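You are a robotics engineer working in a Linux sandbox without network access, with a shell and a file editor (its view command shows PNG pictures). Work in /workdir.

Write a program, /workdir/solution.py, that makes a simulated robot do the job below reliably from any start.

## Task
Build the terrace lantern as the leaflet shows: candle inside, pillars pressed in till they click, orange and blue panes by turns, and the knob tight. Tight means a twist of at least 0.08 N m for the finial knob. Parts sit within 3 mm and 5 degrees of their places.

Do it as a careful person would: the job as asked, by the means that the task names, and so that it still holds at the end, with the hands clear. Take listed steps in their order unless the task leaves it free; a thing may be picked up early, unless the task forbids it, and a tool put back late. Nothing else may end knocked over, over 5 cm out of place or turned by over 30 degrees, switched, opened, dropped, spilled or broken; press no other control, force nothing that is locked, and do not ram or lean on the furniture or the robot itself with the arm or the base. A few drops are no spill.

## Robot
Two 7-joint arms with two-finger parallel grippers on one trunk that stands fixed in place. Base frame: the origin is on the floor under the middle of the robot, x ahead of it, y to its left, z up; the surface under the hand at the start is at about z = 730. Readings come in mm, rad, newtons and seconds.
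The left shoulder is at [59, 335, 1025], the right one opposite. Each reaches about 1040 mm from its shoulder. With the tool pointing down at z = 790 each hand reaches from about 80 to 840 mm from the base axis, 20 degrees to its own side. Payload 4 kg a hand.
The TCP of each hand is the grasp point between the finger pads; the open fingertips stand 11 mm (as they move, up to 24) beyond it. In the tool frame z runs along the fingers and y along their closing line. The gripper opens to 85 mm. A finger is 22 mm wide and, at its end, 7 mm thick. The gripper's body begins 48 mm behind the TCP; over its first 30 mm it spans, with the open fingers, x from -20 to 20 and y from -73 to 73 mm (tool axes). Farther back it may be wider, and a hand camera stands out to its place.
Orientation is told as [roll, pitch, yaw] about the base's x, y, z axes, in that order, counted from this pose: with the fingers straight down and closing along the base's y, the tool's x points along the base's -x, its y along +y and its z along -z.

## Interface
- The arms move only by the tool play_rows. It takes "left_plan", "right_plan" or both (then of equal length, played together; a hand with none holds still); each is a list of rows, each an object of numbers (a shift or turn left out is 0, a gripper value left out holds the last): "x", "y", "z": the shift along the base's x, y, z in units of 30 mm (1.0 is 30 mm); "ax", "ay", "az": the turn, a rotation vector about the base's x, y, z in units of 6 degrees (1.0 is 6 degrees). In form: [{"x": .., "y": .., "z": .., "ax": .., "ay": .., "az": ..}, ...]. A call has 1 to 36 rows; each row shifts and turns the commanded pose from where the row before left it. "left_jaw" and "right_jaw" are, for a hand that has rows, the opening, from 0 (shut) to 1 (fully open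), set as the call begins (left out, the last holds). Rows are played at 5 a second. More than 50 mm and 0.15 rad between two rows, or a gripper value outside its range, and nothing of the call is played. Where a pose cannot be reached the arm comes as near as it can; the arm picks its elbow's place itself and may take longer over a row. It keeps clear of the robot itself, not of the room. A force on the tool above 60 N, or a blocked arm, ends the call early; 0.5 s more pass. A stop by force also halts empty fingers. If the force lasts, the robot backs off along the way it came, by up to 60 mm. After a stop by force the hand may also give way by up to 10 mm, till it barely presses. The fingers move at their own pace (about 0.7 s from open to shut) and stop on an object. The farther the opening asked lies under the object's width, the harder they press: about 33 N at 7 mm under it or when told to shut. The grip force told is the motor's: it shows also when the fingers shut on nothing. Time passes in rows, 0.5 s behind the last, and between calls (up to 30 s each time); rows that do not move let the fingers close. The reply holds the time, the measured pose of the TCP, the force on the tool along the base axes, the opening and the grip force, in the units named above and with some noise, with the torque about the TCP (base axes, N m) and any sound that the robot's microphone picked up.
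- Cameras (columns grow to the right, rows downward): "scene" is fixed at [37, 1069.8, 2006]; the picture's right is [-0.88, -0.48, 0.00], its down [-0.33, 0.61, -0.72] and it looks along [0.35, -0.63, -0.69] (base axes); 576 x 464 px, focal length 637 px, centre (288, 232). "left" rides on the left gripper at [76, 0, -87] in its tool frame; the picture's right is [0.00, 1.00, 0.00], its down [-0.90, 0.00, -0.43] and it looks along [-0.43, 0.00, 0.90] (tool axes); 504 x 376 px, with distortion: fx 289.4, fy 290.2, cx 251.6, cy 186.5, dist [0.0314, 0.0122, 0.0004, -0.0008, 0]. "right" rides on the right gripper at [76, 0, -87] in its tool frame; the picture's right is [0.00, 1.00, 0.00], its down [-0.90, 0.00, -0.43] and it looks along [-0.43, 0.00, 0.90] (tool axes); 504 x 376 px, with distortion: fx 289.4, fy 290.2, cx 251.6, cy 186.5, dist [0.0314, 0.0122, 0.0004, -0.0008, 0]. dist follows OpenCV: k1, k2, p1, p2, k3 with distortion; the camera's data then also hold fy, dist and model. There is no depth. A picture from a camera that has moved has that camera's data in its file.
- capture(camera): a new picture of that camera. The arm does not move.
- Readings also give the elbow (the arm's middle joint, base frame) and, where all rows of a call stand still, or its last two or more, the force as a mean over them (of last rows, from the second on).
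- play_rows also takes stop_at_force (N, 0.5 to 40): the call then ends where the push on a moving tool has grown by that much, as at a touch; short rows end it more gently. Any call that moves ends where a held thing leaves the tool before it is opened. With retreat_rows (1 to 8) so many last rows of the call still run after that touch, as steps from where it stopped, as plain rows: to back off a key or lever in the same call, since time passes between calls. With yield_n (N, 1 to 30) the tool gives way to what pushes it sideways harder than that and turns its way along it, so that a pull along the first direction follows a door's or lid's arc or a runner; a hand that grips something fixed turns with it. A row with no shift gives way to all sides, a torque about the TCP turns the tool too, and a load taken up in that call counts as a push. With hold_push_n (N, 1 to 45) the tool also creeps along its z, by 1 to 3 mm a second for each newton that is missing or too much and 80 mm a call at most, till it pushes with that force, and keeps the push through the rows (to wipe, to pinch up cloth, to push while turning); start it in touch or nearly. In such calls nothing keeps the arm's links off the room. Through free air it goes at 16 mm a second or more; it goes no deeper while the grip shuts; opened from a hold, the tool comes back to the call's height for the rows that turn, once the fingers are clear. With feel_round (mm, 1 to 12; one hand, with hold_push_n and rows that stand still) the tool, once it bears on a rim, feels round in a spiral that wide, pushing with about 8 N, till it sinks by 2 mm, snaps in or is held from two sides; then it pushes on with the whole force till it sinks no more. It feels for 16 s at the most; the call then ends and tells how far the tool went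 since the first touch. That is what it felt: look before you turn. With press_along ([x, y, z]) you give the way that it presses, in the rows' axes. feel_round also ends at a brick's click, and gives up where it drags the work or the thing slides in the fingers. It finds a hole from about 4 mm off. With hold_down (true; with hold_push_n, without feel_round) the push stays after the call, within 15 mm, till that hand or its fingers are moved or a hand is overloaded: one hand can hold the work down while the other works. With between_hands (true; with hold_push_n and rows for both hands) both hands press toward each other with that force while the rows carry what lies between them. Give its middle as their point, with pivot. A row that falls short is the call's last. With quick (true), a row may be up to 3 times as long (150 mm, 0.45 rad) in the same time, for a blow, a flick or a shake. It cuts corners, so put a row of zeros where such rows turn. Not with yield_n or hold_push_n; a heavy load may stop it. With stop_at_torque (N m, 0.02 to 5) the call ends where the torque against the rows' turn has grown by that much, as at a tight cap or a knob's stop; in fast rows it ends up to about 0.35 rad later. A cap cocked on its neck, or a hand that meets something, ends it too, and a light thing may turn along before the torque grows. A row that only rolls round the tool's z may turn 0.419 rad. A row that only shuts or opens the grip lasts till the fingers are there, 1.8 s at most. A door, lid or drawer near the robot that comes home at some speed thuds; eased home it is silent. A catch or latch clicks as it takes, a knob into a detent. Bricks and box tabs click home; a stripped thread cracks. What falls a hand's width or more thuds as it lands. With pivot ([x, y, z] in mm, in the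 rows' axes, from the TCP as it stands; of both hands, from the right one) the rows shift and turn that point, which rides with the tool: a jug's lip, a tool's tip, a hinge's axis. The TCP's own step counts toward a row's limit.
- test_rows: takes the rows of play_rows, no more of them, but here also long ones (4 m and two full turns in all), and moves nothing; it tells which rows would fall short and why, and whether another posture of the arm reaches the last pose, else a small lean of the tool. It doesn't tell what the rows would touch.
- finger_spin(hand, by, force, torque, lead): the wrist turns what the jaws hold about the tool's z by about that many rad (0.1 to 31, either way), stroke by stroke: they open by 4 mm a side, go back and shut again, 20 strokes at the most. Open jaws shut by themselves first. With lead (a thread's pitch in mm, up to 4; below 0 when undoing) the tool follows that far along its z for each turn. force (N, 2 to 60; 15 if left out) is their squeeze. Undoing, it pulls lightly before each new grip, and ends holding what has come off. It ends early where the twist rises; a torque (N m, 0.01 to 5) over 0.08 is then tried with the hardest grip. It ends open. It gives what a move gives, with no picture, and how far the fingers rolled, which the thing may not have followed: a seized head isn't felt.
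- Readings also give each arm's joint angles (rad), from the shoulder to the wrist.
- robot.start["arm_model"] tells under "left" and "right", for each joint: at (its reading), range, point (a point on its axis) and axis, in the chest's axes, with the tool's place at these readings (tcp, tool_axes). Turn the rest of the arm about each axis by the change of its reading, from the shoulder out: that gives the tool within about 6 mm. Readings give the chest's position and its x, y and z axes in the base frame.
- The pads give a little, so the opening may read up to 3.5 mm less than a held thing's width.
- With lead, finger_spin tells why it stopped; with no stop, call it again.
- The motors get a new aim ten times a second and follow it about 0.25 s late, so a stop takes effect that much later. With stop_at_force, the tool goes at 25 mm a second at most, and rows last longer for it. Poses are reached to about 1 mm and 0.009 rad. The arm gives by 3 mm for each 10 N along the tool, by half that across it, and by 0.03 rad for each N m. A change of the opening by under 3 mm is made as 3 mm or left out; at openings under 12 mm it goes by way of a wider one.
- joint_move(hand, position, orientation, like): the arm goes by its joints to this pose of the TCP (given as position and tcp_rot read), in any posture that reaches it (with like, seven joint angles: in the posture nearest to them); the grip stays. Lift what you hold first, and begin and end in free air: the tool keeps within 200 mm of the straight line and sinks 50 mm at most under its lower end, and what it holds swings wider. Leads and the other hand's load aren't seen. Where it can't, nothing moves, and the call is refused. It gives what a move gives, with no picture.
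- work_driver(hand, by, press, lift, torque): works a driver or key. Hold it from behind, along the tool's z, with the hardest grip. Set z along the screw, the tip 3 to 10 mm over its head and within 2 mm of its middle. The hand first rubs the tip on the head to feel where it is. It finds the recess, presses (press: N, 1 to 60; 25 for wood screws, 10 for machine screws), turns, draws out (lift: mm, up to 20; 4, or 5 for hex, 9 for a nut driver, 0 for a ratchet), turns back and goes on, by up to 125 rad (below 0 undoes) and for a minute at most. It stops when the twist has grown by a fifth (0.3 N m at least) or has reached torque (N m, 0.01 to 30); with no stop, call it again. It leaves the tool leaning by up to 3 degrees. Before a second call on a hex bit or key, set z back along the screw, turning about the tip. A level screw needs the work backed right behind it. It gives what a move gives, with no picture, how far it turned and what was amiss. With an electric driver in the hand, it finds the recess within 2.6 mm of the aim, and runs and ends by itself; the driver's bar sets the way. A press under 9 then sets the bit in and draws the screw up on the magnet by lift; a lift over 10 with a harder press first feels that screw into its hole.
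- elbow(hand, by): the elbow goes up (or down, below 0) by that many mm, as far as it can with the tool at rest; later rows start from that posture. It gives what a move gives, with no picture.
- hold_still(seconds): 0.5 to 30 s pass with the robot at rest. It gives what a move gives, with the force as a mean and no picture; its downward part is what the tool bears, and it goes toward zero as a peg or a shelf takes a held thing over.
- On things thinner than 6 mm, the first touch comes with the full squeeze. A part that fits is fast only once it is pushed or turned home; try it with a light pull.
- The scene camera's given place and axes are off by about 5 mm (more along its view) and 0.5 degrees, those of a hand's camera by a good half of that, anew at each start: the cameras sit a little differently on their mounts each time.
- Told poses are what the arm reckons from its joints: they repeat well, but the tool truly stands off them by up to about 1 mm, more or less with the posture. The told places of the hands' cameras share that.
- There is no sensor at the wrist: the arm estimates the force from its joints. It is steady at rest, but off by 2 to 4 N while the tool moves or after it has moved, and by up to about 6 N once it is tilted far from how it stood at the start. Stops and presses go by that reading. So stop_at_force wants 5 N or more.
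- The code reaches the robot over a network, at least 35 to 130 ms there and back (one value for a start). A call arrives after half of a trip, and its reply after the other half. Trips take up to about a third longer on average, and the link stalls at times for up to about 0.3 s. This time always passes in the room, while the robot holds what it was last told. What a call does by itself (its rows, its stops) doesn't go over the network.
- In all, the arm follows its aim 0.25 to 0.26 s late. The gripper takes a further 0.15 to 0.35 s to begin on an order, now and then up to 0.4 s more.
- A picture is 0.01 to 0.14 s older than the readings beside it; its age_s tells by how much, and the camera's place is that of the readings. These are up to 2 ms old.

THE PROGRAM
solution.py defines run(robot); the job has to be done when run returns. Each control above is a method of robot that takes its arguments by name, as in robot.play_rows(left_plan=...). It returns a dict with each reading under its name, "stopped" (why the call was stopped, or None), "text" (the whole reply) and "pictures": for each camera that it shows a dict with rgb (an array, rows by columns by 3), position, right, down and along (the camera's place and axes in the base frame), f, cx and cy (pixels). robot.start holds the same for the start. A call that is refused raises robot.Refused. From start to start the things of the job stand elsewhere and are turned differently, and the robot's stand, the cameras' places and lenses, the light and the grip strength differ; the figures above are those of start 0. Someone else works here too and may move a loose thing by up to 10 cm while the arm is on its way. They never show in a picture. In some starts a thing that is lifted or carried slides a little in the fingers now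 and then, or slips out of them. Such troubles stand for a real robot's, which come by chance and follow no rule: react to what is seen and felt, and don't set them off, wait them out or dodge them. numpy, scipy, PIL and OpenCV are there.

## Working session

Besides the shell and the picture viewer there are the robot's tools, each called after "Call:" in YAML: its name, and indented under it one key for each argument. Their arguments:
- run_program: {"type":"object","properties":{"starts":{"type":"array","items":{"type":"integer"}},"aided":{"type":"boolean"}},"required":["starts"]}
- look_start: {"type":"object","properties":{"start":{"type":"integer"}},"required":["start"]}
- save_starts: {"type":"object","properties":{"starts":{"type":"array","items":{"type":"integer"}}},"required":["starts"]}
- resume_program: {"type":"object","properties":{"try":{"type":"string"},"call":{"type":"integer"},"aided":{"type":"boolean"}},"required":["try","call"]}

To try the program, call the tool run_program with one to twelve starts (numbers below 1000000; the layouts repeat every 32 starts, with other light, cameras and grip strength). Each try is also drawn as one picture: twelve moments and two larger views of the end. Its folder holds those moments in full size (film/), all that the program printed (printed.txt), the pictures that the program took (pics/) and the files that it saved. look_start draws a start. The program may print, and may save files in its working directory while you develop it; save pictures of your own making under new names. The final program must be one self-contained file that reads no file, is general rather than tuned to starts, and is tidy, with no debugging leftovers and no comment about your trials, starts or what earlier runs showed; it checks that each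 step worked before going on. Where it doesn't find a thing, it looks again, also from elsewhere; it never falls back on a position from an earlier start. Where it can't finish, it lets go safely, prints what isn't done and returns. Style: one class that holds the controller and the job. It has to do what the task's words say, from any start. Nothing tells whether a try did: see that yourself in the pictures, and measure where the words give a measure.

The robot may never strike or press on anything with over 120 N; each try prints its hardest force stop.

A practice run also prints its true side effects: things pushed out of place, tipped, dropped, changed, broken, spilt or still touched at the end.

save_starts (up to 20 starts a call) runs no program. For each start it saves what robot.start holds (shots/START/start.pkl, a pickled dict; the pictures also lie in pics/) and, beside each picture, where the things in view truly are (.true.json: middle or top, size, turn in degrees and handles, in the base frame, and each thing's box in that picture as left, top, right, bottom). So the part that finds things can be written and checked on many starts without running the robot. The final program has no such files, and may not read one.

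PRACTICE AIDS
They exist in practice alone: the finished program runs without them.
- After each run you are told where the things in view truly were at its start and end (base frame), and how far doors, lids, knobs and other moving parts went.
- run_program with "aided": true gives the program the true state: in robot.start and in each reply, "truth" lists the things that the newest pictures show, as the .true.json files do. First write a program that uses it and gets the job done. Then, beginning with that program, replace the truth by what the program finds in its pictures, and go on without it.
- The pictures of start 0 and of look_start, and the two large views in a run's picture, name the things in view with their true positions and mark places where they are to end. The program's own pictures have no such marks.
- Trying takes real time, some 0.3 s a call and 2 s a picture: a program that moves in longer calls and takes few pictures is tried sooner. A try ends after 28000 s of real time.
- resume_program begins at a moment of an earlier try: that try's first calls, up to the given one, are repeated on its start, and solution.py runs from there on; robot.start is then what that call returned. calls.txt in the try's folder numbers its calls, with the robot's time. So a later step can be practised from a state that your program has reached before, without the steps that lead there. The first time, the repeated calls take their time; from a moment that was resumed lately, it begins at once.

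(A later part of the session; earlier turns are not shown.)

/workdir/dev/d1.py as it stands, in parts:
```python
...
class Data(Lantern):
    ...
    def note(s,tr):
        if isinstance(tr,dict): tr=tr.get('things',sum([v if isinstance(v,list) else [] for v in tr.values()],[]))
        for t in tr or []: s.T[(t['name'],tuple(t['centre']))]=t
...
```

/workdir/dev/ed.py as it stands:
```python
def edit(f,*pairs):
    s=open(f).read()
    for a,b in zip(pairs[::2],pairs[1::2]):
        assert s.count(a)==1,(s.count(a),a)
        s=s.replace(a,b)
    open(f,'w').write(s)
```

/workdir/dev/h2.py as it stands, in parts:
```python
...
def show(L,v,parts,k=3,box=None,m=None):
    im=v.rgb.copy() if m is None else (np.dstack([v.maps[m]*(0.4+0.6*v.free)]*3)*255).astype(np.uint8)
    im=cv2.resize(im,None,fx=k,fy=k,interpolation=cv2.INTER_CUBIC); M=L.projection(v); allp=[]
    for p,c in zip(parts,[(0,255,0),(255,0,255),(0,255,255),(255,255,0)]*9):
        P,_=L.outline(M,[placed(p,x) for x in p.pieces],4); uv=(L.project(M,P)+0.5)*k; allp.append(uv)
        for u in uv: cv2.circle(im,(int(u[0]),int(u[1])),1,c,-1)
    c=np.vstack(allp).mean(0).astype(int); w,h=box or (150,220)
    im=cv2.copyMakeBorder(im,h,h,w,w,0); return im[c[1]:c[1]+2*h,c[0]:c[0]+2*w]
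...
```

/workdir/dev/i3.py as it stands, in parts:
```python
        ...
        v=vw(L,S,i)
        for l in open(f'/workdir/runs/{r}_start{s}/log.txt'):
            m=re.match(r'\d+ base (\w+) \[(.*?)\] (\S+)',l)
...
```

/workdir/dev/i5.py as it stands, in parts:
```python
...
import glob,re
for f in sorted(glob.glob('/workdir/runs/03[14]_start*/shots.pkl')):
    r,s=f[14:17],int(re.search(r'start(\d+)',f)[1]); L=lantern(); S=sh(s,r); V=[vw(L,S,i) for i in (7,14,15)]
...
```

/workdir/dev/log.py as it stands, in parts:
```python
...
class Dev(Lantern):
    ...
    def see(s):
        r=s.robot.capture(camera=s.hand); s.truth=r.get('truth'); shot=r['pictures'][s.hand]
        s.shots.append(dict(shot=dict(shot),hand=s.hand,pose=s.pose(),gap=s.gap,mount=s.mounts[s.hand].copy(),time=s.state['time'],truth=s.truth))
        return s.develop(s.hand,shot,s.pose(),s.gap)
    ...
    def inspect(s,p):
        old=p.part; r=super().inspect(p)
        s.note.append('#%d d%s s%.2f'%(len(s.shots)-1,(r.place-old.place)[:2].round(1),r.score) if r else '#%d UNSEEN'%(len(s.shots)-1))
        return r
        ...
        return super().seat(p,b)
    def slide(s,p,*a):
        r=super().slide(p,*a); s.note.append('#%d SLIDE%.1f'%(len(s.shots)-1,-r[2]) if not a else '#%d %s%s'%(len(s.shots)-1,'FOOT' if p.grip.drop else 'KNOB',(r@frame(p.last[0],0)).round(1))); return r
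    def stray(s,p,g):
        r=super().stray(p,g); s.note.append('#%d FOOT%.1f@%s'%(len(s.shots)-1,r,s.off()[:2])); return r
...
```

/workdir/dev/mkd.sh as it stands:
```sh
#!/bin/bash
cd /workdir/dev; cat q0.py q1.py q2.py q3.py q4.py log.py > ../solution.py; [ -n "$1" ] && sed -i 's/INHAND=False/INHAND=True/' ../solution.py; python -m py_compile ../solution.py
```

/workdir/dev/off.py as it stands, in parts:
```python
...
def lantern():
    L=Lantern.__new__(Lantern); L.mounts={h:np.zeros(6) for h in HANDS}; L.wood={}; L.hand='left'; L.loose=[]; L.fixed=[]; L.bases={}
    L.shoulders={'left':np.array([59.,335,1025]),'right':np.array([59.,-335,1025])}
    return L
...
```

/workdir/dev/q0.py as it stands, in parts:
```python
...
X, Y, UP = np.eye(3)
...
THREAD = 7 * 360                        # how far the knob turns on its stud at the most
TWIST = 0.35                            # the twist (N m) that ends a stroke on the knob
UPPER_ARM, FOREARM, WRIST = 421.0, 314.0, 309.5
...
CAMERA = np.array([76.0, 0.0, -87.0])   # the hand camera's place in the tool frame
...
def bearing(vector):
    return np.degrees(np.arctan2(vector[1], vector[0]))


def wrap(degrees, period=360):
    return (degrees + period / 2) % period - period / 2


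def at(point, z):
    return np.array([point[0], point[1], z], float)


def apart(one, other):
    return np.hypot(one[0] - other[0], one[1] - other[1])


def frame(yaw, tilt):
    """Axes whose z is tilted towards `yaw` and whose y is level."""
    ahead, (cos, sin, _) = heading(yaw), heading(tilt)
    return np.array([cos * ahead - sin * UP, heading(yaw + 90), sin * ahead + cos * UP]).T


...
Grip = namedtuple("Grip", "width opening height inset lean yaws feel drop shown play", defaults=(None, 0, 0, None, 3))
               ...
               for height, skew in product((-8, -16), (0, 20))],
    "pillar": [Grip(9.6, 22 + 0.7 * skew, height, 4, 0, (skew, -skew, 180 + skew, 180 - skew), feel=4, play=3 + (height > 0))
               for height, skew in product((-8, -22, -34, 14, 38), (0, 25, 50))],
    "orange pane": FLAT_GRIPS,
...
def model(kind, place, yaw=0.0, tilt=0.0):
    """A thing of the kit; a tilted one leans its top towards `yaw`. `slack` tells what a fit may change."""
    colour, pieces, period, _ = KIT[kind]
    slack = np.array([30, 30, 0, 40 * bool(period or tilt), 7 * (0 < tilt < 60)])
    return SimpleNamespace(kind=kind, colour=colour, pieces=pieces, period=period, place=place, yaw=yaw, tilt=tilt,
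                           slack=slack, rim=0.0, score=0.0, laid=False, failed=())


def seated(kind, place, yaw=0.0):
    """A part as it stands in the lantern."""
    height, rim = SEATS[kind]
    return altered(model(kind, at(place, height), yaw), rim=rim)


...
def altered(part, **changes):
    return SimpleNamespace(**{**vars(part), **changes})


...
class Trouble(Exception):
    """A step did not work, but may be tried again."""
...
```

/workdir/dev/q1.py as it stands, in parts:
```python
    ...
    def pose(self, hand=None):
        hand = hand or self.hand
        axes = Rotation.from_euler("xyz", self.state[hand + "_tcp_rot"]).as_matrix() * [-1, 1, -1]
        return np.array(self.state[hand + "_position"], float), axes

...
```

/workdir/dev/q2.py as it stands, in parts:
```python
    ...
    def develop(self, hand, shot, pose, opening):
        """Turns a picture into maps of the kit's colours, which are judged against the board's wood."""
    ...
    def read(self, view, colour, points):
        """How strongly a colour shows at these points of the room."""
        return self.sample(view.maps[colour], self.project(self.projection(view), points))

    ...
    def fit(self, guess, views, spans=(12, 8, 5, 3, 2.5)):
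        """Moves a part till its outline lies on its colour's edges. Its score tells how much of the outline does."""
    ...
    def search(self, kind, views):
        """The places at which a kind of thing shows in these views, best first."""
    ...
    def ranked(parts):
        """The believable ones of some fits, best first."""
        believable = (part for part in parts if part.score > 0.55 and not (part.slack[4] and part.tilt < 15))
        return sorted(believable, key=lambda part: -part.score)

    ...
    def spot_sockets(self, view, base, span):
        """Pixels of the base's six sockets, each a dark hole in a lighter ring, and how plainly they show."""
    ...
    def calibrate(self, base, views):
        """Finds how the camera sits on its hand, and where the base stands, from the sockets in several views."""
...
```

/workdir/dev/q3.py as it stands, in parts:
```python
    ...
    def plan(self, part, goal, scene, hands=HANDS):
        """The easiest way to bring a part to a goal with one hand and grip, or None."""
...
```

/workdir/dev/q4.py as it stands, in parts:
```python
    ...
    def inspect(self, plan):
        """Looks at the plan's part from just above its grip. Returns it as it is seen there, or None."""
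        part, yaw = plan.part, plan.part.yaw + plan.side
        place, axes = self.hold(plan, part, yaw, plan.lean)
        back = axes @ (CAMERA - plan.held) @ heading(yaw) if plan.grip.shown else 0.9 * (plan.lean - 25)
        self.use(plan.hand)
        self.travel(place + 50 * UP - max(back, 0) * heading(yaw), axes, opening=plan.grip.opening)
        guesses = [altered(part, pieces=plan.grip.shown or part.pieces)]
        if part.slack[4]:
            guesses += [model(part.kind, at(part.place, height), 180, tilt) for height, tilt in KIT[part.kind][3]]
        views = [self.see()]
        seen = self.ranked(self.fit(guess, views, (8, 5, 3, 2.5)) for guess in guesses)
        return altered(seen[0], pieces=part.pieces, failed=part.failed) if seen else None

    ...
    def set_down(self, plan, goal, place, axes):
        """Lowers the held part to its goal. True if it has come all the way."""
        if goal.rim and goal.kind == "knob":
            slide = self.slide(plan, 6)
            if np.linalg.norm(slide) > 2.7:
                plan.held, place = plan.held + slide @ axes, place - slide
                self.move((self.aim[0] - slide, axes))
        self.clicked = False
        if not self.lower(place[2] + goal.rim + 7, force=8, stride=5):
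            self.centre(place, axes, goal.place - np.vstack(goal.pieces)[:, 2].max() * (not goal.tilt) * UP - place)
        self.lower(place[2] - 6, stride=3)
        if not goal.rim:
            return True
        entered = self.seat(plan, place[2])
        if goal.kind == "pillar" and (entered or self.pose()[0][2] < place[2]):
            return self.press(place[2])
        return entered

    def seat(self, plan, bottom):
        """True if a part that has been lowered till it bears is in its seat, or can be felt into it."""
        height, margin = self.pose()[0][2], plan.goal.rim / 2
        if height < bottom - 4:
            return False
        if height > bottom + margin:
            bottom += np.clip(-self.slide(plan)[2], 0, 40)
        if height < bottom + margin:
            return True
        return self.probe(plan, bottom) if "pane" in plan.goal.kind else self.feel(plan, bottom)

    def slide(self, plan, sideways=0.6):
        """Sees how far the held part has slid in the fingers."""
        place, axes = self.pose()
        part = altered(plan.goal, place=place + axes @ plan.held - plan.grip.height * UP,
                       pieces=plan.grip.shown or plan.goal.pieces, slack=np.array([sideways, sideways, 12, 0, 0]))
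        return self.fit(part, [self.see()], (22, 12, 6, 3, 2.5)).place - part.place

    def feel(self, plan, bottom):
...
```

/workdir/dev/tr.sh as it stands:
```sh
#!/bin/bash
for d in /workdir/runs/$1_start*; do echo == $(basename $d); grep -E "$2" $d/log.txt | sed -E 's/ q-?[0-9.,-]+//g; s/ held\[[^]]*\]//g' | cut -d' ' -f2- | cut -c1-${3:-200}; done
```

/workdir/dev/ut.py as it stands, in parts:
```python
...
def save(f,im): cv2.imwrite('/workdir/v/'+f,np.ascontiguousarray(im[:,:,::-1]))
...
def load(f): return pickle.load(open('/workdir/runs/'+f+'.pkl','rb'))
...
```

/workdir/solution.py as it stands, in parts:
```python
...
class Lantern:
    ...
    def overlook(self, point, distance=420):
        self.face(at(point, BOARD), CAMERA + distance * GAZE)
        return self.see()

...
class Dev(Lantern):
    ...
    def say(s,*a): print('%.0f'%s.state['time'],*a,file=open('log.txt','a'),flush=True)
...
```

```bash
cd /workdir/dev && cat off.py && cat > k1.py <<'EOF'
from h2 import *
import json,glob,os
from PIL import Image
C=np.array([[0,1,0],[-0.903,0,-0.43],[-0.43,0,0.903]]).T
def shot(run,name):
    d=json.load(open(f'/workdir/runs/{run}/pics/{name}.json')); d['rgb']=np.array(Image.open(f'/workdir/runs/{run}/pics/{name}.png').convert('RGB'))
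    A=np.c_[d['right'],d['down'],d['along']]; u,_,v=np.linalg.svd(A@C.T); R=u@v
    return d,(np.array(d['position'])-R@CAMERA,R)
def view(L,run,name,gap=85):
    d,p=shot(run,name); h=name.split('_')[1]; v=L.develop(h,d,p,gap); v.pose=p
    v.rgb=cv2.undistort(d['rgb'],v.lens,np.array(d['dist'],float)); return v
def calib(L,run):
    N=sorted(os.path.basename(f)[:-4] for f in glob.glob(f'/workdir/runs/{run}/pics/*.png'))[3:]
    V=[view(L,run,n) for n in N[:16]]
    base=L.search('base',V[:1])[0]; base=altered(base,yaw=wrap(base.yaw,60)); L.bases={}
    for h,W in(('left',V[1:7]),('right',V[8:14])):
        L.hand=h; L.mounts[h]=np.zeros(6); L.bases[h]=L.calibrate(base,W)
    return N
if __name__=='__main__':
    run='039_start343'; L=lantern(); N=calib(L,run); print(L.bases['left'].place,L.bases['right'].place,L.mounts)
    L.hand='right'; v0=view(L,run,'456_right',23.5); b=L.bases['right']
    cowl=L.fit(seated('cowl',b.place),[v0]); print('cowl',cowl.place,cowl.score)
    v=view(L,run,'462_right',23.5); place,axes=v.pose; held=np.array([-3,0,15.6]); print('tcp',place,axes.round(3))
    g=seated('knob',b.place,b.yaw); part=altered(g,place=place+axes@held-3*UP,slack=np.array([6,6,12,0,0]))
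    f=L.fit(part,[v],(22,12,6,3,2.5)); print('knob exp',part.place,'slide',f.place-part.place,f.score)
    c2=L.fit(seated('cowl',b.place),[v]); print('cowl from under',c2.place,c2.score)
    save('a.png',np.hstack([show(L,v,[part,f],k=5,box=(250,330)),show(L,v,[part,f],k=5,m='brass',box=(250,330))]))
EOF
python k1.py
```

```text
from dat import *
import time
ns={}
exec(''.join(open('/workdir/dev/'+f).read() for f in ('q0.py','q1.py','q2.py','q3.py','q4.py') if glob.glob('/workdir/dev/'+f)),ns)
globals().update({k:v for k,v in ns.items() if not k.startswith('__')})
def lantern():
    L=Lantern.__new__(Lantern); L.mounts={h:np.zeros(6) for h in HANDS}; L.wood={}; L.hand='left'; L.loose=[]; L.fixed=[]; L.bases={}
    L.shoulders={'left':np.array([59.,335,1025]),'right':np.array([59.,-335,1025])}
    return L
def views(L,d,names=None):
    V={}
    for n,p in d['pics'].items():
        if names and n not in names: continue
        v=L.develop(p['hand'],p,(np.array(p['read'][p['hand']+'_position']),Rot.from_euler('xyz',p['read'][p['hand']+'_tcp_rot']).as_matrix()@R0),p['read'][p['hand']+'_finger_gap']); v.rgb=cv2.undistort(p['rgb'],v.lens,np.array(p['dist'],float)); v.name=n; V[n]=v
    return V
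def draw(L,v,parts,sc=1,crop=None,img=None):
    im=v.rgb.copy() if img is None else cv2.cvtColor((255*np.clip(v.maps[img],0,1)).astype(np.uint8),cv2.COLOR_GRAY2RGB)
    im[v.free<0.5]=(im[v.free<0.5]*0.6+np.array([0,0,60])).astype(np.uint8)
    M=L.projection(v); o=np.zeros(2)
    if crop:
        c=L.project(M,parts[0].place); o=np.round(c-crop).astype(int); im=cv2.getRectSubPix(im,(2*crop+1,2*crop+1),tuple(map(float,o+crop)))
    im=cv2.resize(im,None,fx=sc,fy=sc,interpolation=cv2.INTER_CUBIC)
    for p in parts:
        pts,_=L.outline(M,[placed(p,q) for q in p.pieces],2.5)
        for u in ((L.project(M,pts)-o+0.5)*sc-0.5): cv2.circle(im,tuple(np.round(u).astype(int)),0 if sc<2 else 1,(0,255,0),-1)
    return np.ascontiguousarray(im[::-1,::-1])

def calib(s,d):
    L=lantern(); L.bases={}
    for h in HANDS:
        vs=list(views(L,d,[h+'_survey']+[h+'_cal%d'%i for i in range(6)]).values())[1:]
        L.hand=h; L.bases[h]=L.calibrate(L.fit(model('base',d['origin']+[694,-10,755]),vs[:1]),vs)
    return L
[ 748.48148564 -162.2138581   755.        ] [ 756.75548533 -129.47300812  755.        ] {'left': array([ 6.62072674e-01,  6.98159530e-01, -5.50558761e+00,  5.25253863e-03,
       -2.66317415e-02, -1.27539817e-02]), 'right': array([-3.81491551e-08,  3.22029041e-08,  1.77267988e-07, -1.40005738e-10,
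       -3.28232895e-10,  5.95282360e-11])}
cowl [ 756.75548533 -129.47300812  915.3       ] 0.0
tcp [680.88550776  88.61148647 983.55261459] [[-0.768 -0.003  0.64 ]
 [ 0.002  1.     0.006]
 [-0.64   0.006 -0.768]]
knob exp [693.17979873  88.7055832  970.49271621] slide [ 6.38301698 -1.60213891 -4.72756821] 0.6507936507936508
cowl from under [ 756.75548533 -129.47300812  915.3       ] 0.0
```

```bash
cd /workdir/dev && python - <<'EOF'
import re
s=open('k1.py').read()
s=s.replace("base=L.search('base',V[:1])[0];","base=next(b for b in L.search('base',V[:1]) if np.median(L.spot_sockets(V[0],b,3)[1])>0.25);")
open('k1.py','w').write(s)
EOF
python k1.py
```

```text
[693.1737323   89.70013751 755.        ] [693.20809258  89.76935891 755.        ] {'left': array([ 4.51846191e-01, -1.00172187e+00, -1.50864847e+00,  2.37702319e-04,
       -1.49631370e-03, -7.55195857e-04]), 'right': array([ 1.99657723e+00,  1.21081848e+00,  2.81369646e-03, -9.21049289e-03,
       -1.66918931e-03,  2.98827482e-04])}
cowl [692.88221653  88.45040901 915.3       ] 0.8385282574603082
tcp [680.88550776  88.61148647 983.55261459] [[-0.768 -0.003  0.64 ]
 [ 0.002  1.     0.006]
 [-0.64   0.006 -0.768]]
knob exp [693.17979873  88.7055832  970.49271621] slide [ 7.11882622  0.15443001 -2.36382048] 0.703266401376043
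cowl from under [691.85268446  89.20541341 915.3       ] 0.7492388200125945
```

View /workdir/v/a.png

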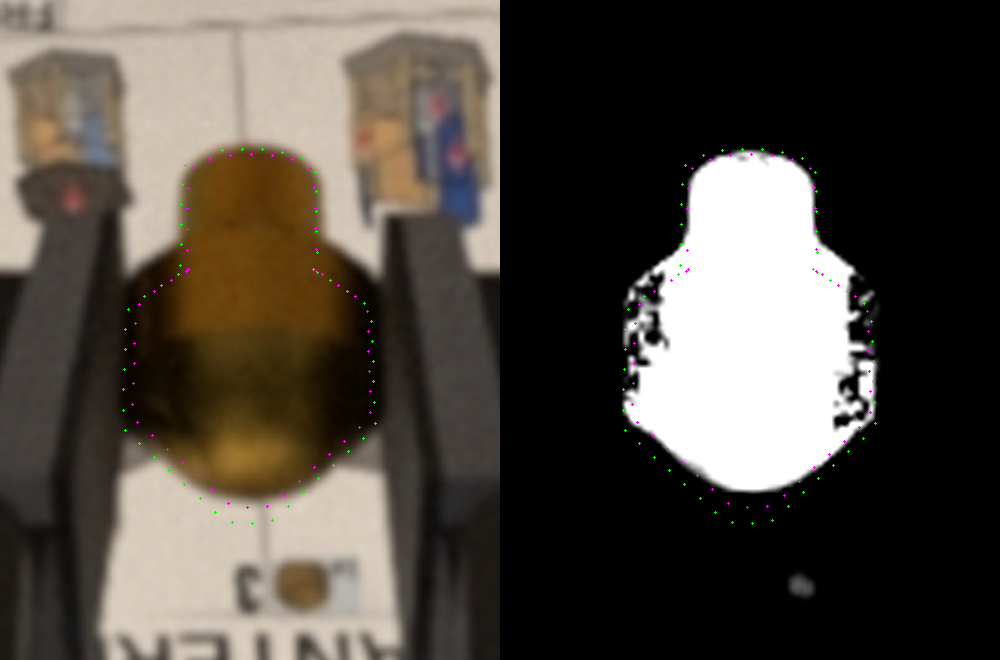

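```bash
cd /workdir/dev && cat > k2.py <<'EOF'
from k1 import *
import re
def knobshots():
    out=[]
    for d in sorted(glob.glob('/workdir/runs/0[234][0-9]_start*')):
        if not os.path.exists(d+'/log.txt') or not os.path.exists(d+'/shots.pkl') or int(os.path.basename(d)[:3])<27: continue
        for line in open(d+'/log.txt'):
            m=re.search(r'#(\d+) KNOB(\[[^]]*\])(.*)',line); h=re.search(r'held(\[[^]]*\])',line)
            if m: out.append((d,int(m[1]),m[2],h[1] if h else '',re.sub(r' q-?[0-9.,-]+','',m[3])[:90],re.search(r'knob ([lr]\S+)',line)[1],re.search(r'#(\d+) d',line)[1]))
    return out
if __name__=='__main__':
    K=knobshots(); data=[]
    for d,i,sl,held,rest,tag,j in K:
        S=pickle.load(open(d+'/shots.pkl','rb')); L=lantern(); v=vw(L,S,i); v2=vw(L,S,i-1); v3=vw(L,S,int(j))
        data.append(dict(name=os.path.basename(d),v=v,v2=v2,v3=v3,mount=S[i]['mount'],slide=sl,held=held,rest=rest,tag=tag))
    for d in sorted(glob.glob('/workdir/runs/03[69]_start*')):
        run=os.path.basename(d); L=lantern()
        N=sorted(os.path.basename(f)[:-4] for f in glob.glob(d+'/pics/*.png'))[3:]
        idx=[k for k,n in enumerate(N) if k>20 and json.load(open(f'{d}/pics/{n}.json'))['along'][2]>-0.6 and json.load(open(f'{d}/pics/{n}.json'))['down'][2]>0.6]
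        if not idx: print(run,'none'); continue
        try: calib(L,run)
        except Exception as e: print(run,e); continue
        k=idx[0]; h=N[k].split('_')[1]
        data.append(dict(name=run,v=view(L,run,N[k],23.5),v2=view(L,run,N[k-1],23.5),v3=view(L,run,N[k-2],42),mount=L.mounts[h],slide='',held='',rest='',tag=h))
    for x in data:
        for k in('v','v2','v3'): x[k]=dict(vars(x[k])); x[k]['maps']={c:x[k]['maps'][c] for c in('brass','light','bright','copper')}
    pickle.dump(data,open('/workdir/dev/knobs.pkl','wb')); print(len(data))
    ims=[]
    for x in data:
        im=cv2.resize(x['v']['rgb'][180:290,208:292],None,fx=1.5,fy=1.5,interpolation=cv2.INTER_CUBIC); cv2.putText(im,x['name'][1:3]+' '+x['name'][9:],(2,12),0,0.42,(0,255,0),1); ims.append(im)
    while len(ims)%12: ims.append(ims[0]*0)
    save('a.png',np.vstack([np.hstack(ims[i:i+12]) for i in range(0,len(ims),12)]))
EOF
time python k2.py
```

```text
036_start321 none
036_start331 none
72
real	0m44.206s
user	0m39.169s
sys	0m6.518s
```

View /workdir/v/a.png

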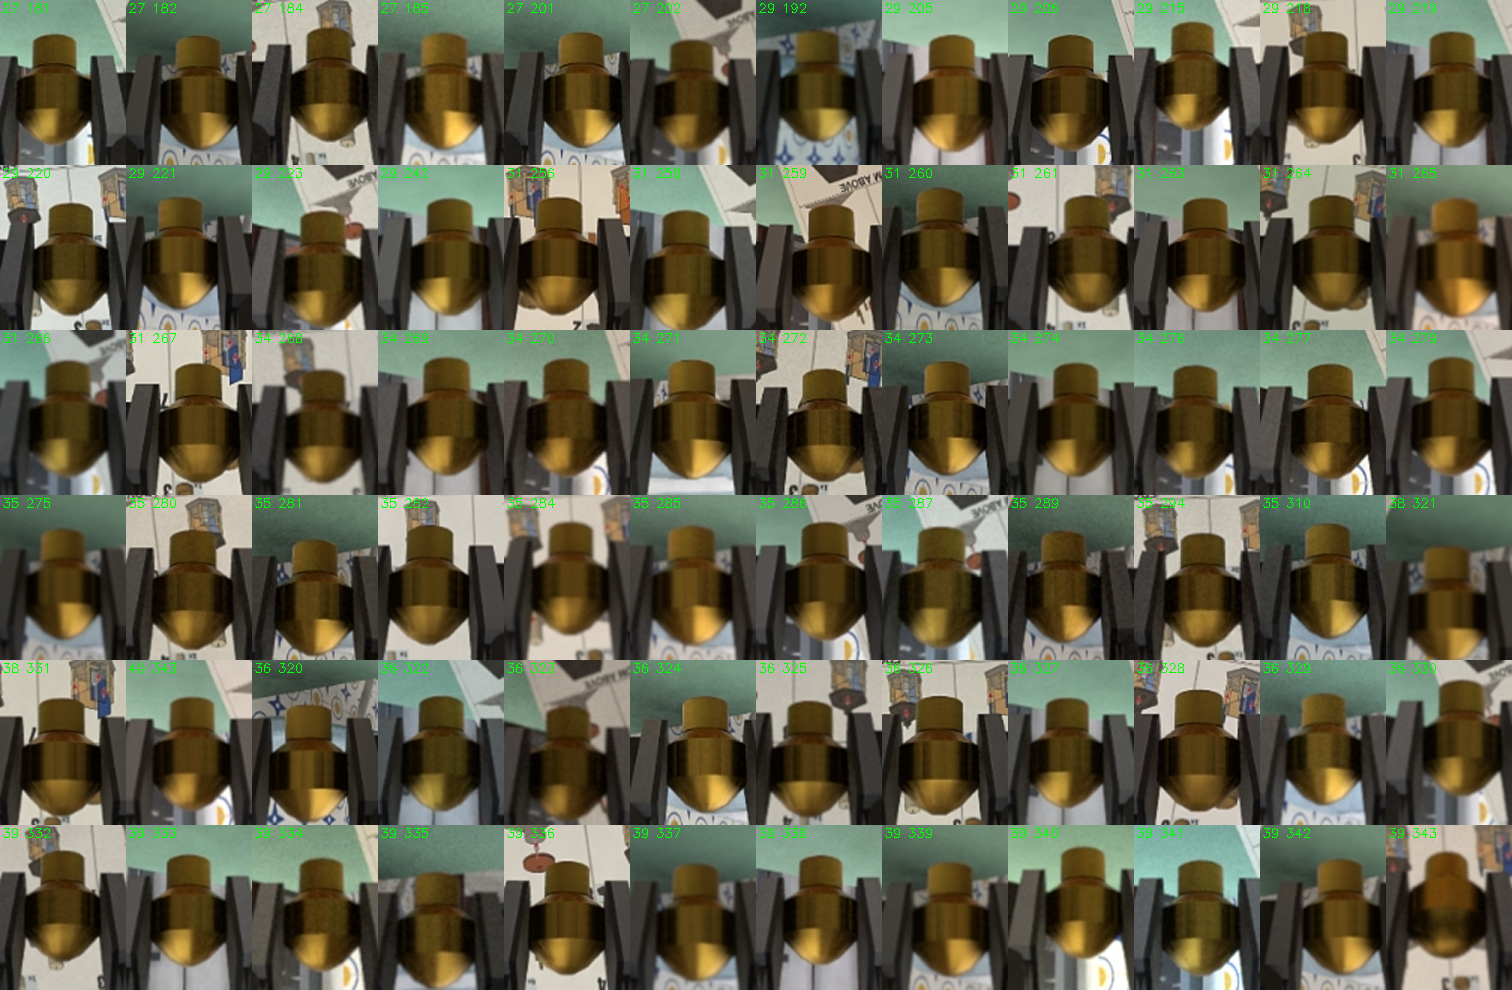

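```bash
cd /workdir/dev && cat > k3.py <<'EOF'
from k1 import *
D=pickle.load(open('knobs.pkl','rb')); L=lantern()
for x in D:
    for k in('v','v2','v3'): x[k]=SimpleNamespace(**x[k])
def inhand(x,slack,t0=0,spans=(22,12,6,3,2.5)):
    v=x['v']; L.mounts[v.hand]=x['mount']; place,axes=v.pose; held=np.array([-3,0,15.6])
    if x['held']: h=np.array(x['held'][1:-1].split(),float); held=held+[h[0],0,h[1]]
    yaw=bearing(axes[:,1])-90
    part=altered(model('knob',place+axes@held-3*UP,yaw,t0),slack=np.array(slack,float))
    f=L.fit(part,[v],spans); return (f.place-part.place)@frame(yaw,0),f.tilt,f.score,f,part
if __name__=='__main__':
  R=[]
  for x in D:
    a=inhand(x,[6,6,12,0,0]); b=inhand(x,[1,1,12,0,20]); c=[inhand(x,[1.5,1.5,12,0,0],t)[2] for t in(-30,-15,0,15,30)]
    R.append(np.r_[a[0],a[2],b[0],b[1],b[2],c])
  R=np.array(R); np.set_printoptions(linewidth=200,precision=2,suppress=True)
  print('mean',R[:-1].mean(0)); print('std ',R[:-1].std(0)); print('min ',R[:-1].min(0)); print('max ',R[:-1].max(0)); print('343 ',R[-1])
  for x,r in zip(D,R):
    if np.linalg.norm(r[:3])>2.5: print(x['name'],r,x['rest'])
  x=D[-1]; v=x['v3']; L.mounts[v.hand]=x['mount']
  f=L.search('knob',[altered(v)])[0]; g=L.fit(altered(f,slack=np.array([30,30,3,40,30.])),[v],(8,5,3,2.5)); print(f.place,f.yaw,f.score,g.place,g.tilt,g.score)
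  b=inhand(x,[1,1,12,0,20],30)
  save('a.png',np.hstack([show(L,v,[f,g],k=6,box=(200,250)),show(L,x['v'],[b[3]],k=5,box=(200,250)),cv2.resize(x['v2'].rgb[185:285,208:288],None,fx=5,fy=5,interpolation=cv2.INTER_CUBIC)]))
EOF
time python k3.py
```

```text
mean [ 0.5   0.05 -0.23  0.88  0.2   0.05 -0.14  3.8   0.89  0.37  0.79  0.88  0.89  0.87]
std  [0.96 0.37 0.96 0.05 0.29 0.37 0.98 2.13 0.04 0.06 0.03 0.04 0.05 0.05]
min  [-3.06 -1.   -4.16  0.76 -0.8  -0.97 -3.8  -0.42  0.79  0.24  0.71  0.76  0.76  0.73]
max  [3.3  0.93 2.23 0.98 0.9  0.94 2.63 8.54 0.97 0.5  0.85 0.97 0.98 0.95]
343  [  7.14   0.14  -2.37   0.7    0.32   0.2   -1.14 -20.52   0.98   0.53   0.8    0.64   0.54   0.58]
031_start261 [ 2.02 -0.02 -4.16  0.83  0.73 -0.04 -3.8   2.11  0.83  0.37  0.76  0.83  0.79  0.8 ]  at[ 0.3 -0.2  0.2] end[ 0.3 -0.2  0.2] flip
036_start325 [ 2.24 -0.01  2.23  0.82  0.85  0.03  2.63  2.24  0.83  0.45  0.79  0.8   0.83  0.84] 
036_start328 [-3.06 -0.12  0.72  0.81 -0.8  -0.17  0.09  8.23  0.89  0.26  0.72  0.82  0.84  0.73] 
036_start329 [ 3.3   0.74 -0.32  0.91  0.9   0.75  0.38  6.61  0.9   0.5   0.79  0.87  0.87  0.92] 
039_start343 [  7.14   0.14  -2.37   0.7    0.32   0.2   -1.14 -20.52   0.98   0.53   0.8    0.64   0.54   0.58] 
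[573.01  27.36 757.  ] 148.69925990340747 0.6610169491525424 [572.44  27.5  760.78] 68.68504411122291 0.9818181818181818
real	0m6.129s
user	0m5.599s
sys	0m0.577s
```

View /workdir/v/a.png

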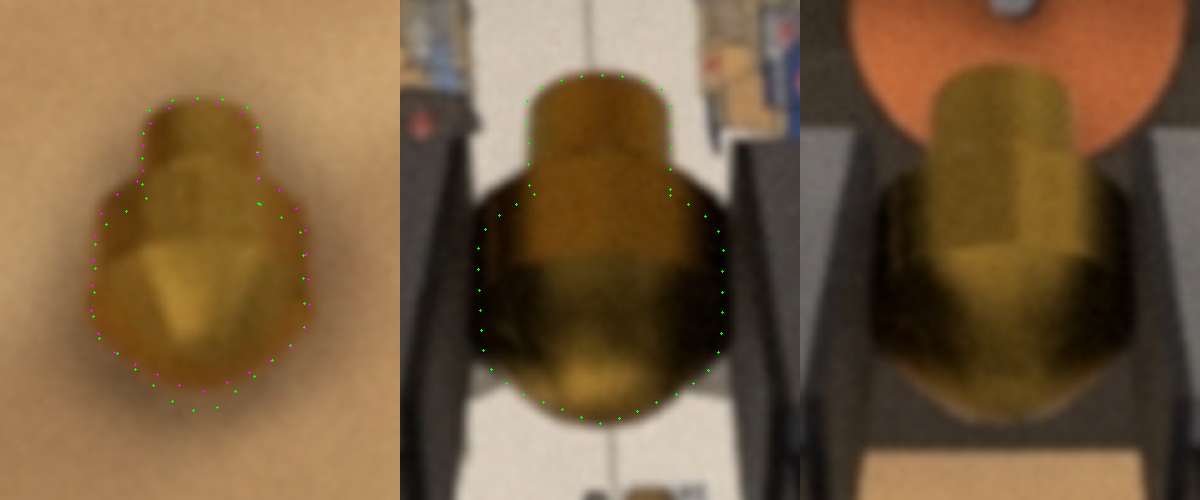

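```bash
cd /workdir/dev && grep -h -E "found|~knob" ../runs/040_start343/log.txt | sed -E 's/ q-?[0-9.,-]+//g' | cut -c1-330; cat > k4.py <<'EOF'
from k3 import *
import re
V=[(x['name'],x['v3'],x['mount'],'final') for x in D]
for d in sorted(glob.glob('/workdir/runs/0[234][0-9]_start*')):
    if not os.path.exists(d+'/log.txt') or not os.path.exists(d+'/shots.pkl') or int(os.path.basename(d)[:3])<27: continue
    for line in open(d+'/log.txt'):
        m=re.search(r'~knob (\S+) #(\d+) d',line)
        if m:
            S=pickle.load(open(d+'/shots.pkl','rb')); L2=lantern(); V.append((os.path.basename(d),vw(L2,S,int(m[2])),S[int(m[2])]['mount'],m[1]))
R=[]
for n,v,mount,tag in V:
    L.mounts[v.hand]=mount; p,A=v.pose
    F=[f for f in L.search('knob',[v]) if apart(f.place,p)<70]
    if not F: print(n,tag,'none'); continue
    f=L.fit(F[0],[v],(8,5,3,2.5)); g=L.fit(altered(f,place=at(f.place,757.4),tilt=71),[v],(8,5,3,2.5)); h=L.fit(altered(f,slack=np.array([30,30,0,40,20.])),[v],(8,5,3,2.5))
    R.append([tag=='final',f.score,g.score,h.tilt,h.score])
    if g.score>f.score-0.04 or abs(h.tilt-90)>9: print(n,tag,'flat %.2f neck %.2f free %.0f %.2f'%tuple(R[-1][1:]),(g.place-f.place).round(1))
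R=np.array(R)
for k in(1,0): r=R[R[:,0]==k]; print(len(r),np.percentile(r[:,1:],[0,5,50,95,100],axis=0).round(2).T)
EOF
time python k4.py
```

```text
54 found roof(756,-147,y49,t0,s1.00) cup(507,244,y180,t36,s1.00) cand(721,396,y0,t0,s0.98) cowl(521,319,y0,t0,s1.00) knob(523,-16,y454,t90,s0.98) ppppppooobbb 0.60
168 ~knob l4/6>60/6 #19 d[-0.  -0.2] s0.97 held[ 0.1 -0.4] gap31.6/21N end[-0.3 -0.1 -0.2]
039_start343 final flat 0.64 neck 0.95 free 70 0.96 [ 0.3 -0.4  0.4]
028_start202 r-3/6>30/6 flat 0.89 neck 0.85 free 100 0.97 [ 0.6 -0.3  0.4]
028_start202 r60/6>30/6 flat 1.00 neck 0.98 free 86 1.00 [-0.2  0.2  0.4]
028_start202 r0/6>30/6 flat 0.98 neck 0.97 free 83 0.97 [0.1 0.3 0.4]
029_start218 r-66/12>60/12 none
029_start219 l-1/12>-120/12 flat 0.92 neck 0.89 free 94 0.92 [ 0.1 -0.1  0.4]
031_start259 l-82/12>60/12 flat 1.00 neck 0.97 free 84 1.00 [ 0.4 -0.1  0.4]
031_start261 r86/6>-90/6 flat 1.00 neck 0.98 free 83 0.97 [0.3 0.2 0.4]
034_start276 l-150/0>-30/0 flat 0.92 neck 0.89 free 96 0.98 [-0.7 -0.4  0.4]
035_start282 r-67/12>60/12 none
035_start283 l1/12>-120/12 flat 0.88 neck 0.72 free 100 0.88 [-0.  -0.1  0.4]
035_start294 r74/6>-90/6 flat 0.98 neck 0.95 free 85 0.98 [0.3 0.  0.4]
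040_start343 l4/6>60/6 flat 0.97 neck 0.94 free 88 0.93 [0.1 0.2 0.4]
72 [[ 0.64  0.95  0.98  1.    1.  ]
 [ 0.79  0.8   0.85  0.87  0.95]
 [70.1  86.21 89.5  90.6  90.98]
 [ 0.93  0.96  0.98  1.    1.  ]]
39 [[ 0.84  0.89  0.97  1.    1.  ]
 [ 0.72  0.72  0.85  0.97  0.98]
 [83.05 84.15 89.62 98.67 99.64]
 [ 0.84  0.91  0.98  1.    1.  ]]
real	1m39.365s
user	1m37.082s
sys	0m1.693s
```

```bash
cd /workdir/dev && cat ed.py && python - <<'EOF'
from ed import edit
edit('q0.py','''TWIST = 0.35  ''','''NECK_DOWN = 70                          # the tilt of a knob that lies with its neck on the board
TWIST = 0.35  ''',
'''    "pillar": [Grip(9.6, 22 + 0.7 * skew, height, 4, 0, (skew, -skew, 180 + skew, 180 - skew), feel=4, play=3 + (height > 0))
               for height, skew in product((-8, -22, -34, 14, 38), (0, 25, 50))],''',
'''    "pillar": [Grip(9.6, 22 + 0.7 * skew, height, 4, 0, (skew, -skew, 180 + skew, 180 - skew), feel=4,
                    play=3 + (height > 0)) for height, skew in product((-8, -22, -34, 14, 38), (0, 25, 50))],''')
edit('q4.py','''        seen = self.ranked(self.fit(guess, views, (8, 5, 3, 2.5)) for guess in guesses)
        return altered(seen[0]''','''        fits = [self.fit(guess, views, (8, 5, 3, 2.5)) for guess in guesses]
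        if part.kind == "knob" and fits[0].score < 0.9:
            fits += [self.fit(altered(part, tilt=tilt), views, (8, 5, 3, 2.5)) for tilt in (90, NECK_DOWN)]
        seen = self.ranked(fits)
        return altered(seen[0]''',
'''            slide = self.slide(plan, 6)
''','''            if abs(self.in_hand(plan, 1, 20)[1]) > 15:
                raise Trouble("the knob sits askew in the fingers")
            slide = self.in_hand(plan, 6)[0]
''',
'''np.clip(-self.slide(plan)[2], 0, 40)''','''np.clip(-self.in_hand(plan)[0][2], 0, 40)''',
'''    def slide(self, plan, sideways=0.6):
        """Sees how far the held part has slid in the fingers."""
        place, axes = self.pose()
        part = altered(plan.goal, place=place + axes @ plan.held - plan.grip.height * UP,
                       pieces=plan.grip.shown or plan.goal.pieces, slack=np.array([sideways, sideways, 12, 0, 0]))
        return self.fit(part, [self.see()], (22, 12, 6, 3, 2.5)).place - part.place
''','''    def in_hand(self, plan, sideways=0.6, tipping=0):
        """Sees how far the held part has slid in the fingers, and how far it has tipped."""
        (place, axes), goal = self.pose(), plan.goal
        part = altered(goal, place=place + axes @ plan.held - plan.grip.height * UP,
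                       yaw=plan.last[0] if tipping else goal.yaw, pieces=plan.grip.shown or goal.pieces,
                       slack=np.array([sideways, sideways, 12, 0, tipping]))
        seen = self.fit(part, [self.see()], (22, 12, 6, 3, 2.5))
        return seen.place - part.place, seen.tilt
''')
edit('log.py','''    def slide(s,p,*a):
        r=super().slide(p,*a); s.note.append('#%d SLIDE%.1f'%(len(s.shots)-1,-r[2]) if not a else '#%d %s%s'%(len(s.shots)-1,'FOOT' if p.grip.drop else 'KNOB',(r@frame(p.last[0],0)).round(1))); return r
''','''    def in_hand(s,p,*a):
        r,t=super().in_hand(p,*a); s.note.append('#%d SLIDE%.1f'%(len(s.shots)-1,-r[2]) if not a else 'tip%.0f'%t if len(a)>1 else '#%d KNOB%s'%(len(s.shots)-1,(r@frame(p.last[0],0)).round(1))); return r,t
''',
'''s.note.append('#%d d%s s%.2f'%(len(s.shots)-1,(r.place-old.place)[:2].round(1),r.score) if r''','''s.note.append('#%d d%s s%.2f%s'%(len(s.shots)-1,(r.place-old.place)[:2].round(1),r.score,' TILT%.0f'%r.tilt if abs(r.tilt-old.tilt)>8 else '') if r''')
EOF
cat g11.py x9.py; grep -n "slide" q*.py
```

```text
def edit(f,*pairs):
    s=open(f).read()
    for a,b in zip(pairs[::2],pairs[1::2]):
        assert s.count(a)==1,(s.count(a),a)
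        s=s.replace(a,b)
    open(f,'w').write(s)
from off import *
import sys
def world(s):
    o=origin(s); L=lantern(); T=truth(s)
    b=model('base',o+[694,-10,755]); L.bases={'left':b,'right':b}; L.fixed=[altered(b,pieces=b.pieces+CLEATS)]
    for k,c,y in (('pillar rack',[594,-205,799.5],0),('pane rack',[589,185,797],90)):
        r=model(k,o+c,y); L.fixed.append(altered(r,pieces=RACKS[k].wood))
        for i,seat in enumerate(RACKS[k].seats): L.loose.append(altered(model('pillar' if 'pil' in k else ('blue pane' if i in (0,2,3) else 'orange pane'),placed(r,seat),y),pieces=[RACKS[k].shown]))
    rng=np.random.default_rng(s)
    for k,dflt in (('roof',[734,-225]),('cup',[699,190]),('candle',[699,265]),('cowl',[699,115]),('knob',[570,-75])):
        t=[t for t in T if (t['name']==k if k=='candle' else k in t['name'])]; h,tl=KIT[k][3][0]
        if not t: p=model(k,at(o[:2]+dflt,h),rng.uniform(0,360) if k in('knob','roof') else 0,tl)
        else:
            t=t[0]; tilted=10<t['tilt']<80; h,tl=KIT[k][3][int(tilted)]
            p=model(k,at(t['centre'],h),180 if tilted else rng.uniform(0,360) if k=='knob' else t['yaw'] if k=='roof' else 0,t['tilt'] if tilted else tl)
        L.loose.append(p)
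    return L
def tag(plan): return f"{'' if plan.goal.rim else '~'}{plan.part.kind[:3]}{'E' if plan.grip.drop else ''}:{plan.hand[0]}{wrap(plan.part.yaw+plan.side):.0f}/{plan.lean}>{wrap(plan.last[0]):.0f}"+(f"/{plan.last[1]:.0f}" if plan.last[1]!=plan.lean else '')+f"({plan.cost:.0f})"
def dry(s):
    L=world(s); out=[]
    def carry(plan):
        L.hand=plan.hand; L.loose=others(L.loose,plan.part); (L.fixed if plan.goal.rim else L.loose).append(plan.goal); out.append(tag(plan))
    L.review=lambda k: (_ for _ in ()).throw(Defeat("no way "+k)); L.carry=carry; L.tighten=lambda: out.append(str(np.round(L.stroke(L.fixed[-1])[1:]))); t0=time.time()
    try: L.build(L.goals())
    except Defeat as e: out.append('!!!! '+str(e))
    print(s,'%.0fs'%(time.time()-t0),' '.join(o for o in out if len(sys.argv)>1 and sys.argv[1]=='v' or o[0] in '!' or o[0]!='[' and int(o.split('(')[-1][:-1])>(34 if 'E' in o else 22)),sum(o[0]=='~' for o in out),flush=True)
if __name__=='__main__':
    for s in (map(int,sys.argv[2:]) if len(sys.argv)>1 else range(32)): dry(s)

class Drop(Dev):
    def goals(s):
        g=super().goals(); return [g[2],g[5],g[7],g[9],g[13]]
    def early_move(s,*a): return None
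    def tighten(s): pass
    def relay(s,part,goal,scene):
        if not part.laid and part.failed==() and s.force: return None
        return super().relay(part,goal,scene)
    def build(s,goals):
        s.DROP={'pillar':[(-85,-30,835,0,-10),(50,-120,835,0,0),(60,130,835,0,12)],'orange pane':[(-60,-135,868,70,15)],'blue pane':[(-115,-10,868,-30,-15)]}
        for i,g in enumerate(goals):
            s.force=i in (0,3)
            k=s.DROP; s.DROP={g.kind:[k[g.kind].pop(0)]}
            try: super().build([g])
            except (Trouble,Defeat) as e:
                s.say('TROUBLE GIVEUP',g.kind,e); s.leave()
            s.DROP=k
def run(robot):
    Drop(robot).run()
q4.py:244:            slide = self.in_hand(plan, 6)[0]
q4.py:245:            if np.linalg.norm(slide) > 2.7:
q4.py:246:                plan.held, place = plan.held + slide @ axes, place - slide
q4.py:247:                self.move((self.aim[0] - slide, axes))
```

```bash
cd /workdir/dev && cat > x10.py <<'EOF'

class Neck(Dev):
    done=False; blind=False
    def goals(s):
        g=super().goals(); return g[2:8]+g[-3:]
    def tighten(s): s.overlook(s.bases['left'].place)
    def next_move(s,goals):
        p=super().next_move(goals)
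        if p and goals[0].kind=='knob' and p.goal.rim and not s.done:
            s.done=True; q=s.plan(p.part,altered(p.part,tilt=67,laid=True),s.loose+s.fixed); s.inj=q; s.say('INJECT',bool(q)); return q or p
        return p
    def carry(s,p):
        super().carry(p)
        if p is getattr(s,'inj',None):
            for x in s.loose:
                if x.kind=='knob': x.tilt=90
            s.blind=int(s.bases['left'].place[1]+35)//50%2==0; s.say('blind',s.blind)
    def inspect(s,p):
        r=super().inspect(p)
        if s.blind and r: s.blind=False; r.tilt=90
        return r
def run(robot):
    Neck(robot).run()
EOF
./mkd.sh && cat x10.py >> ../solution.py
```

```text
(no output)
```

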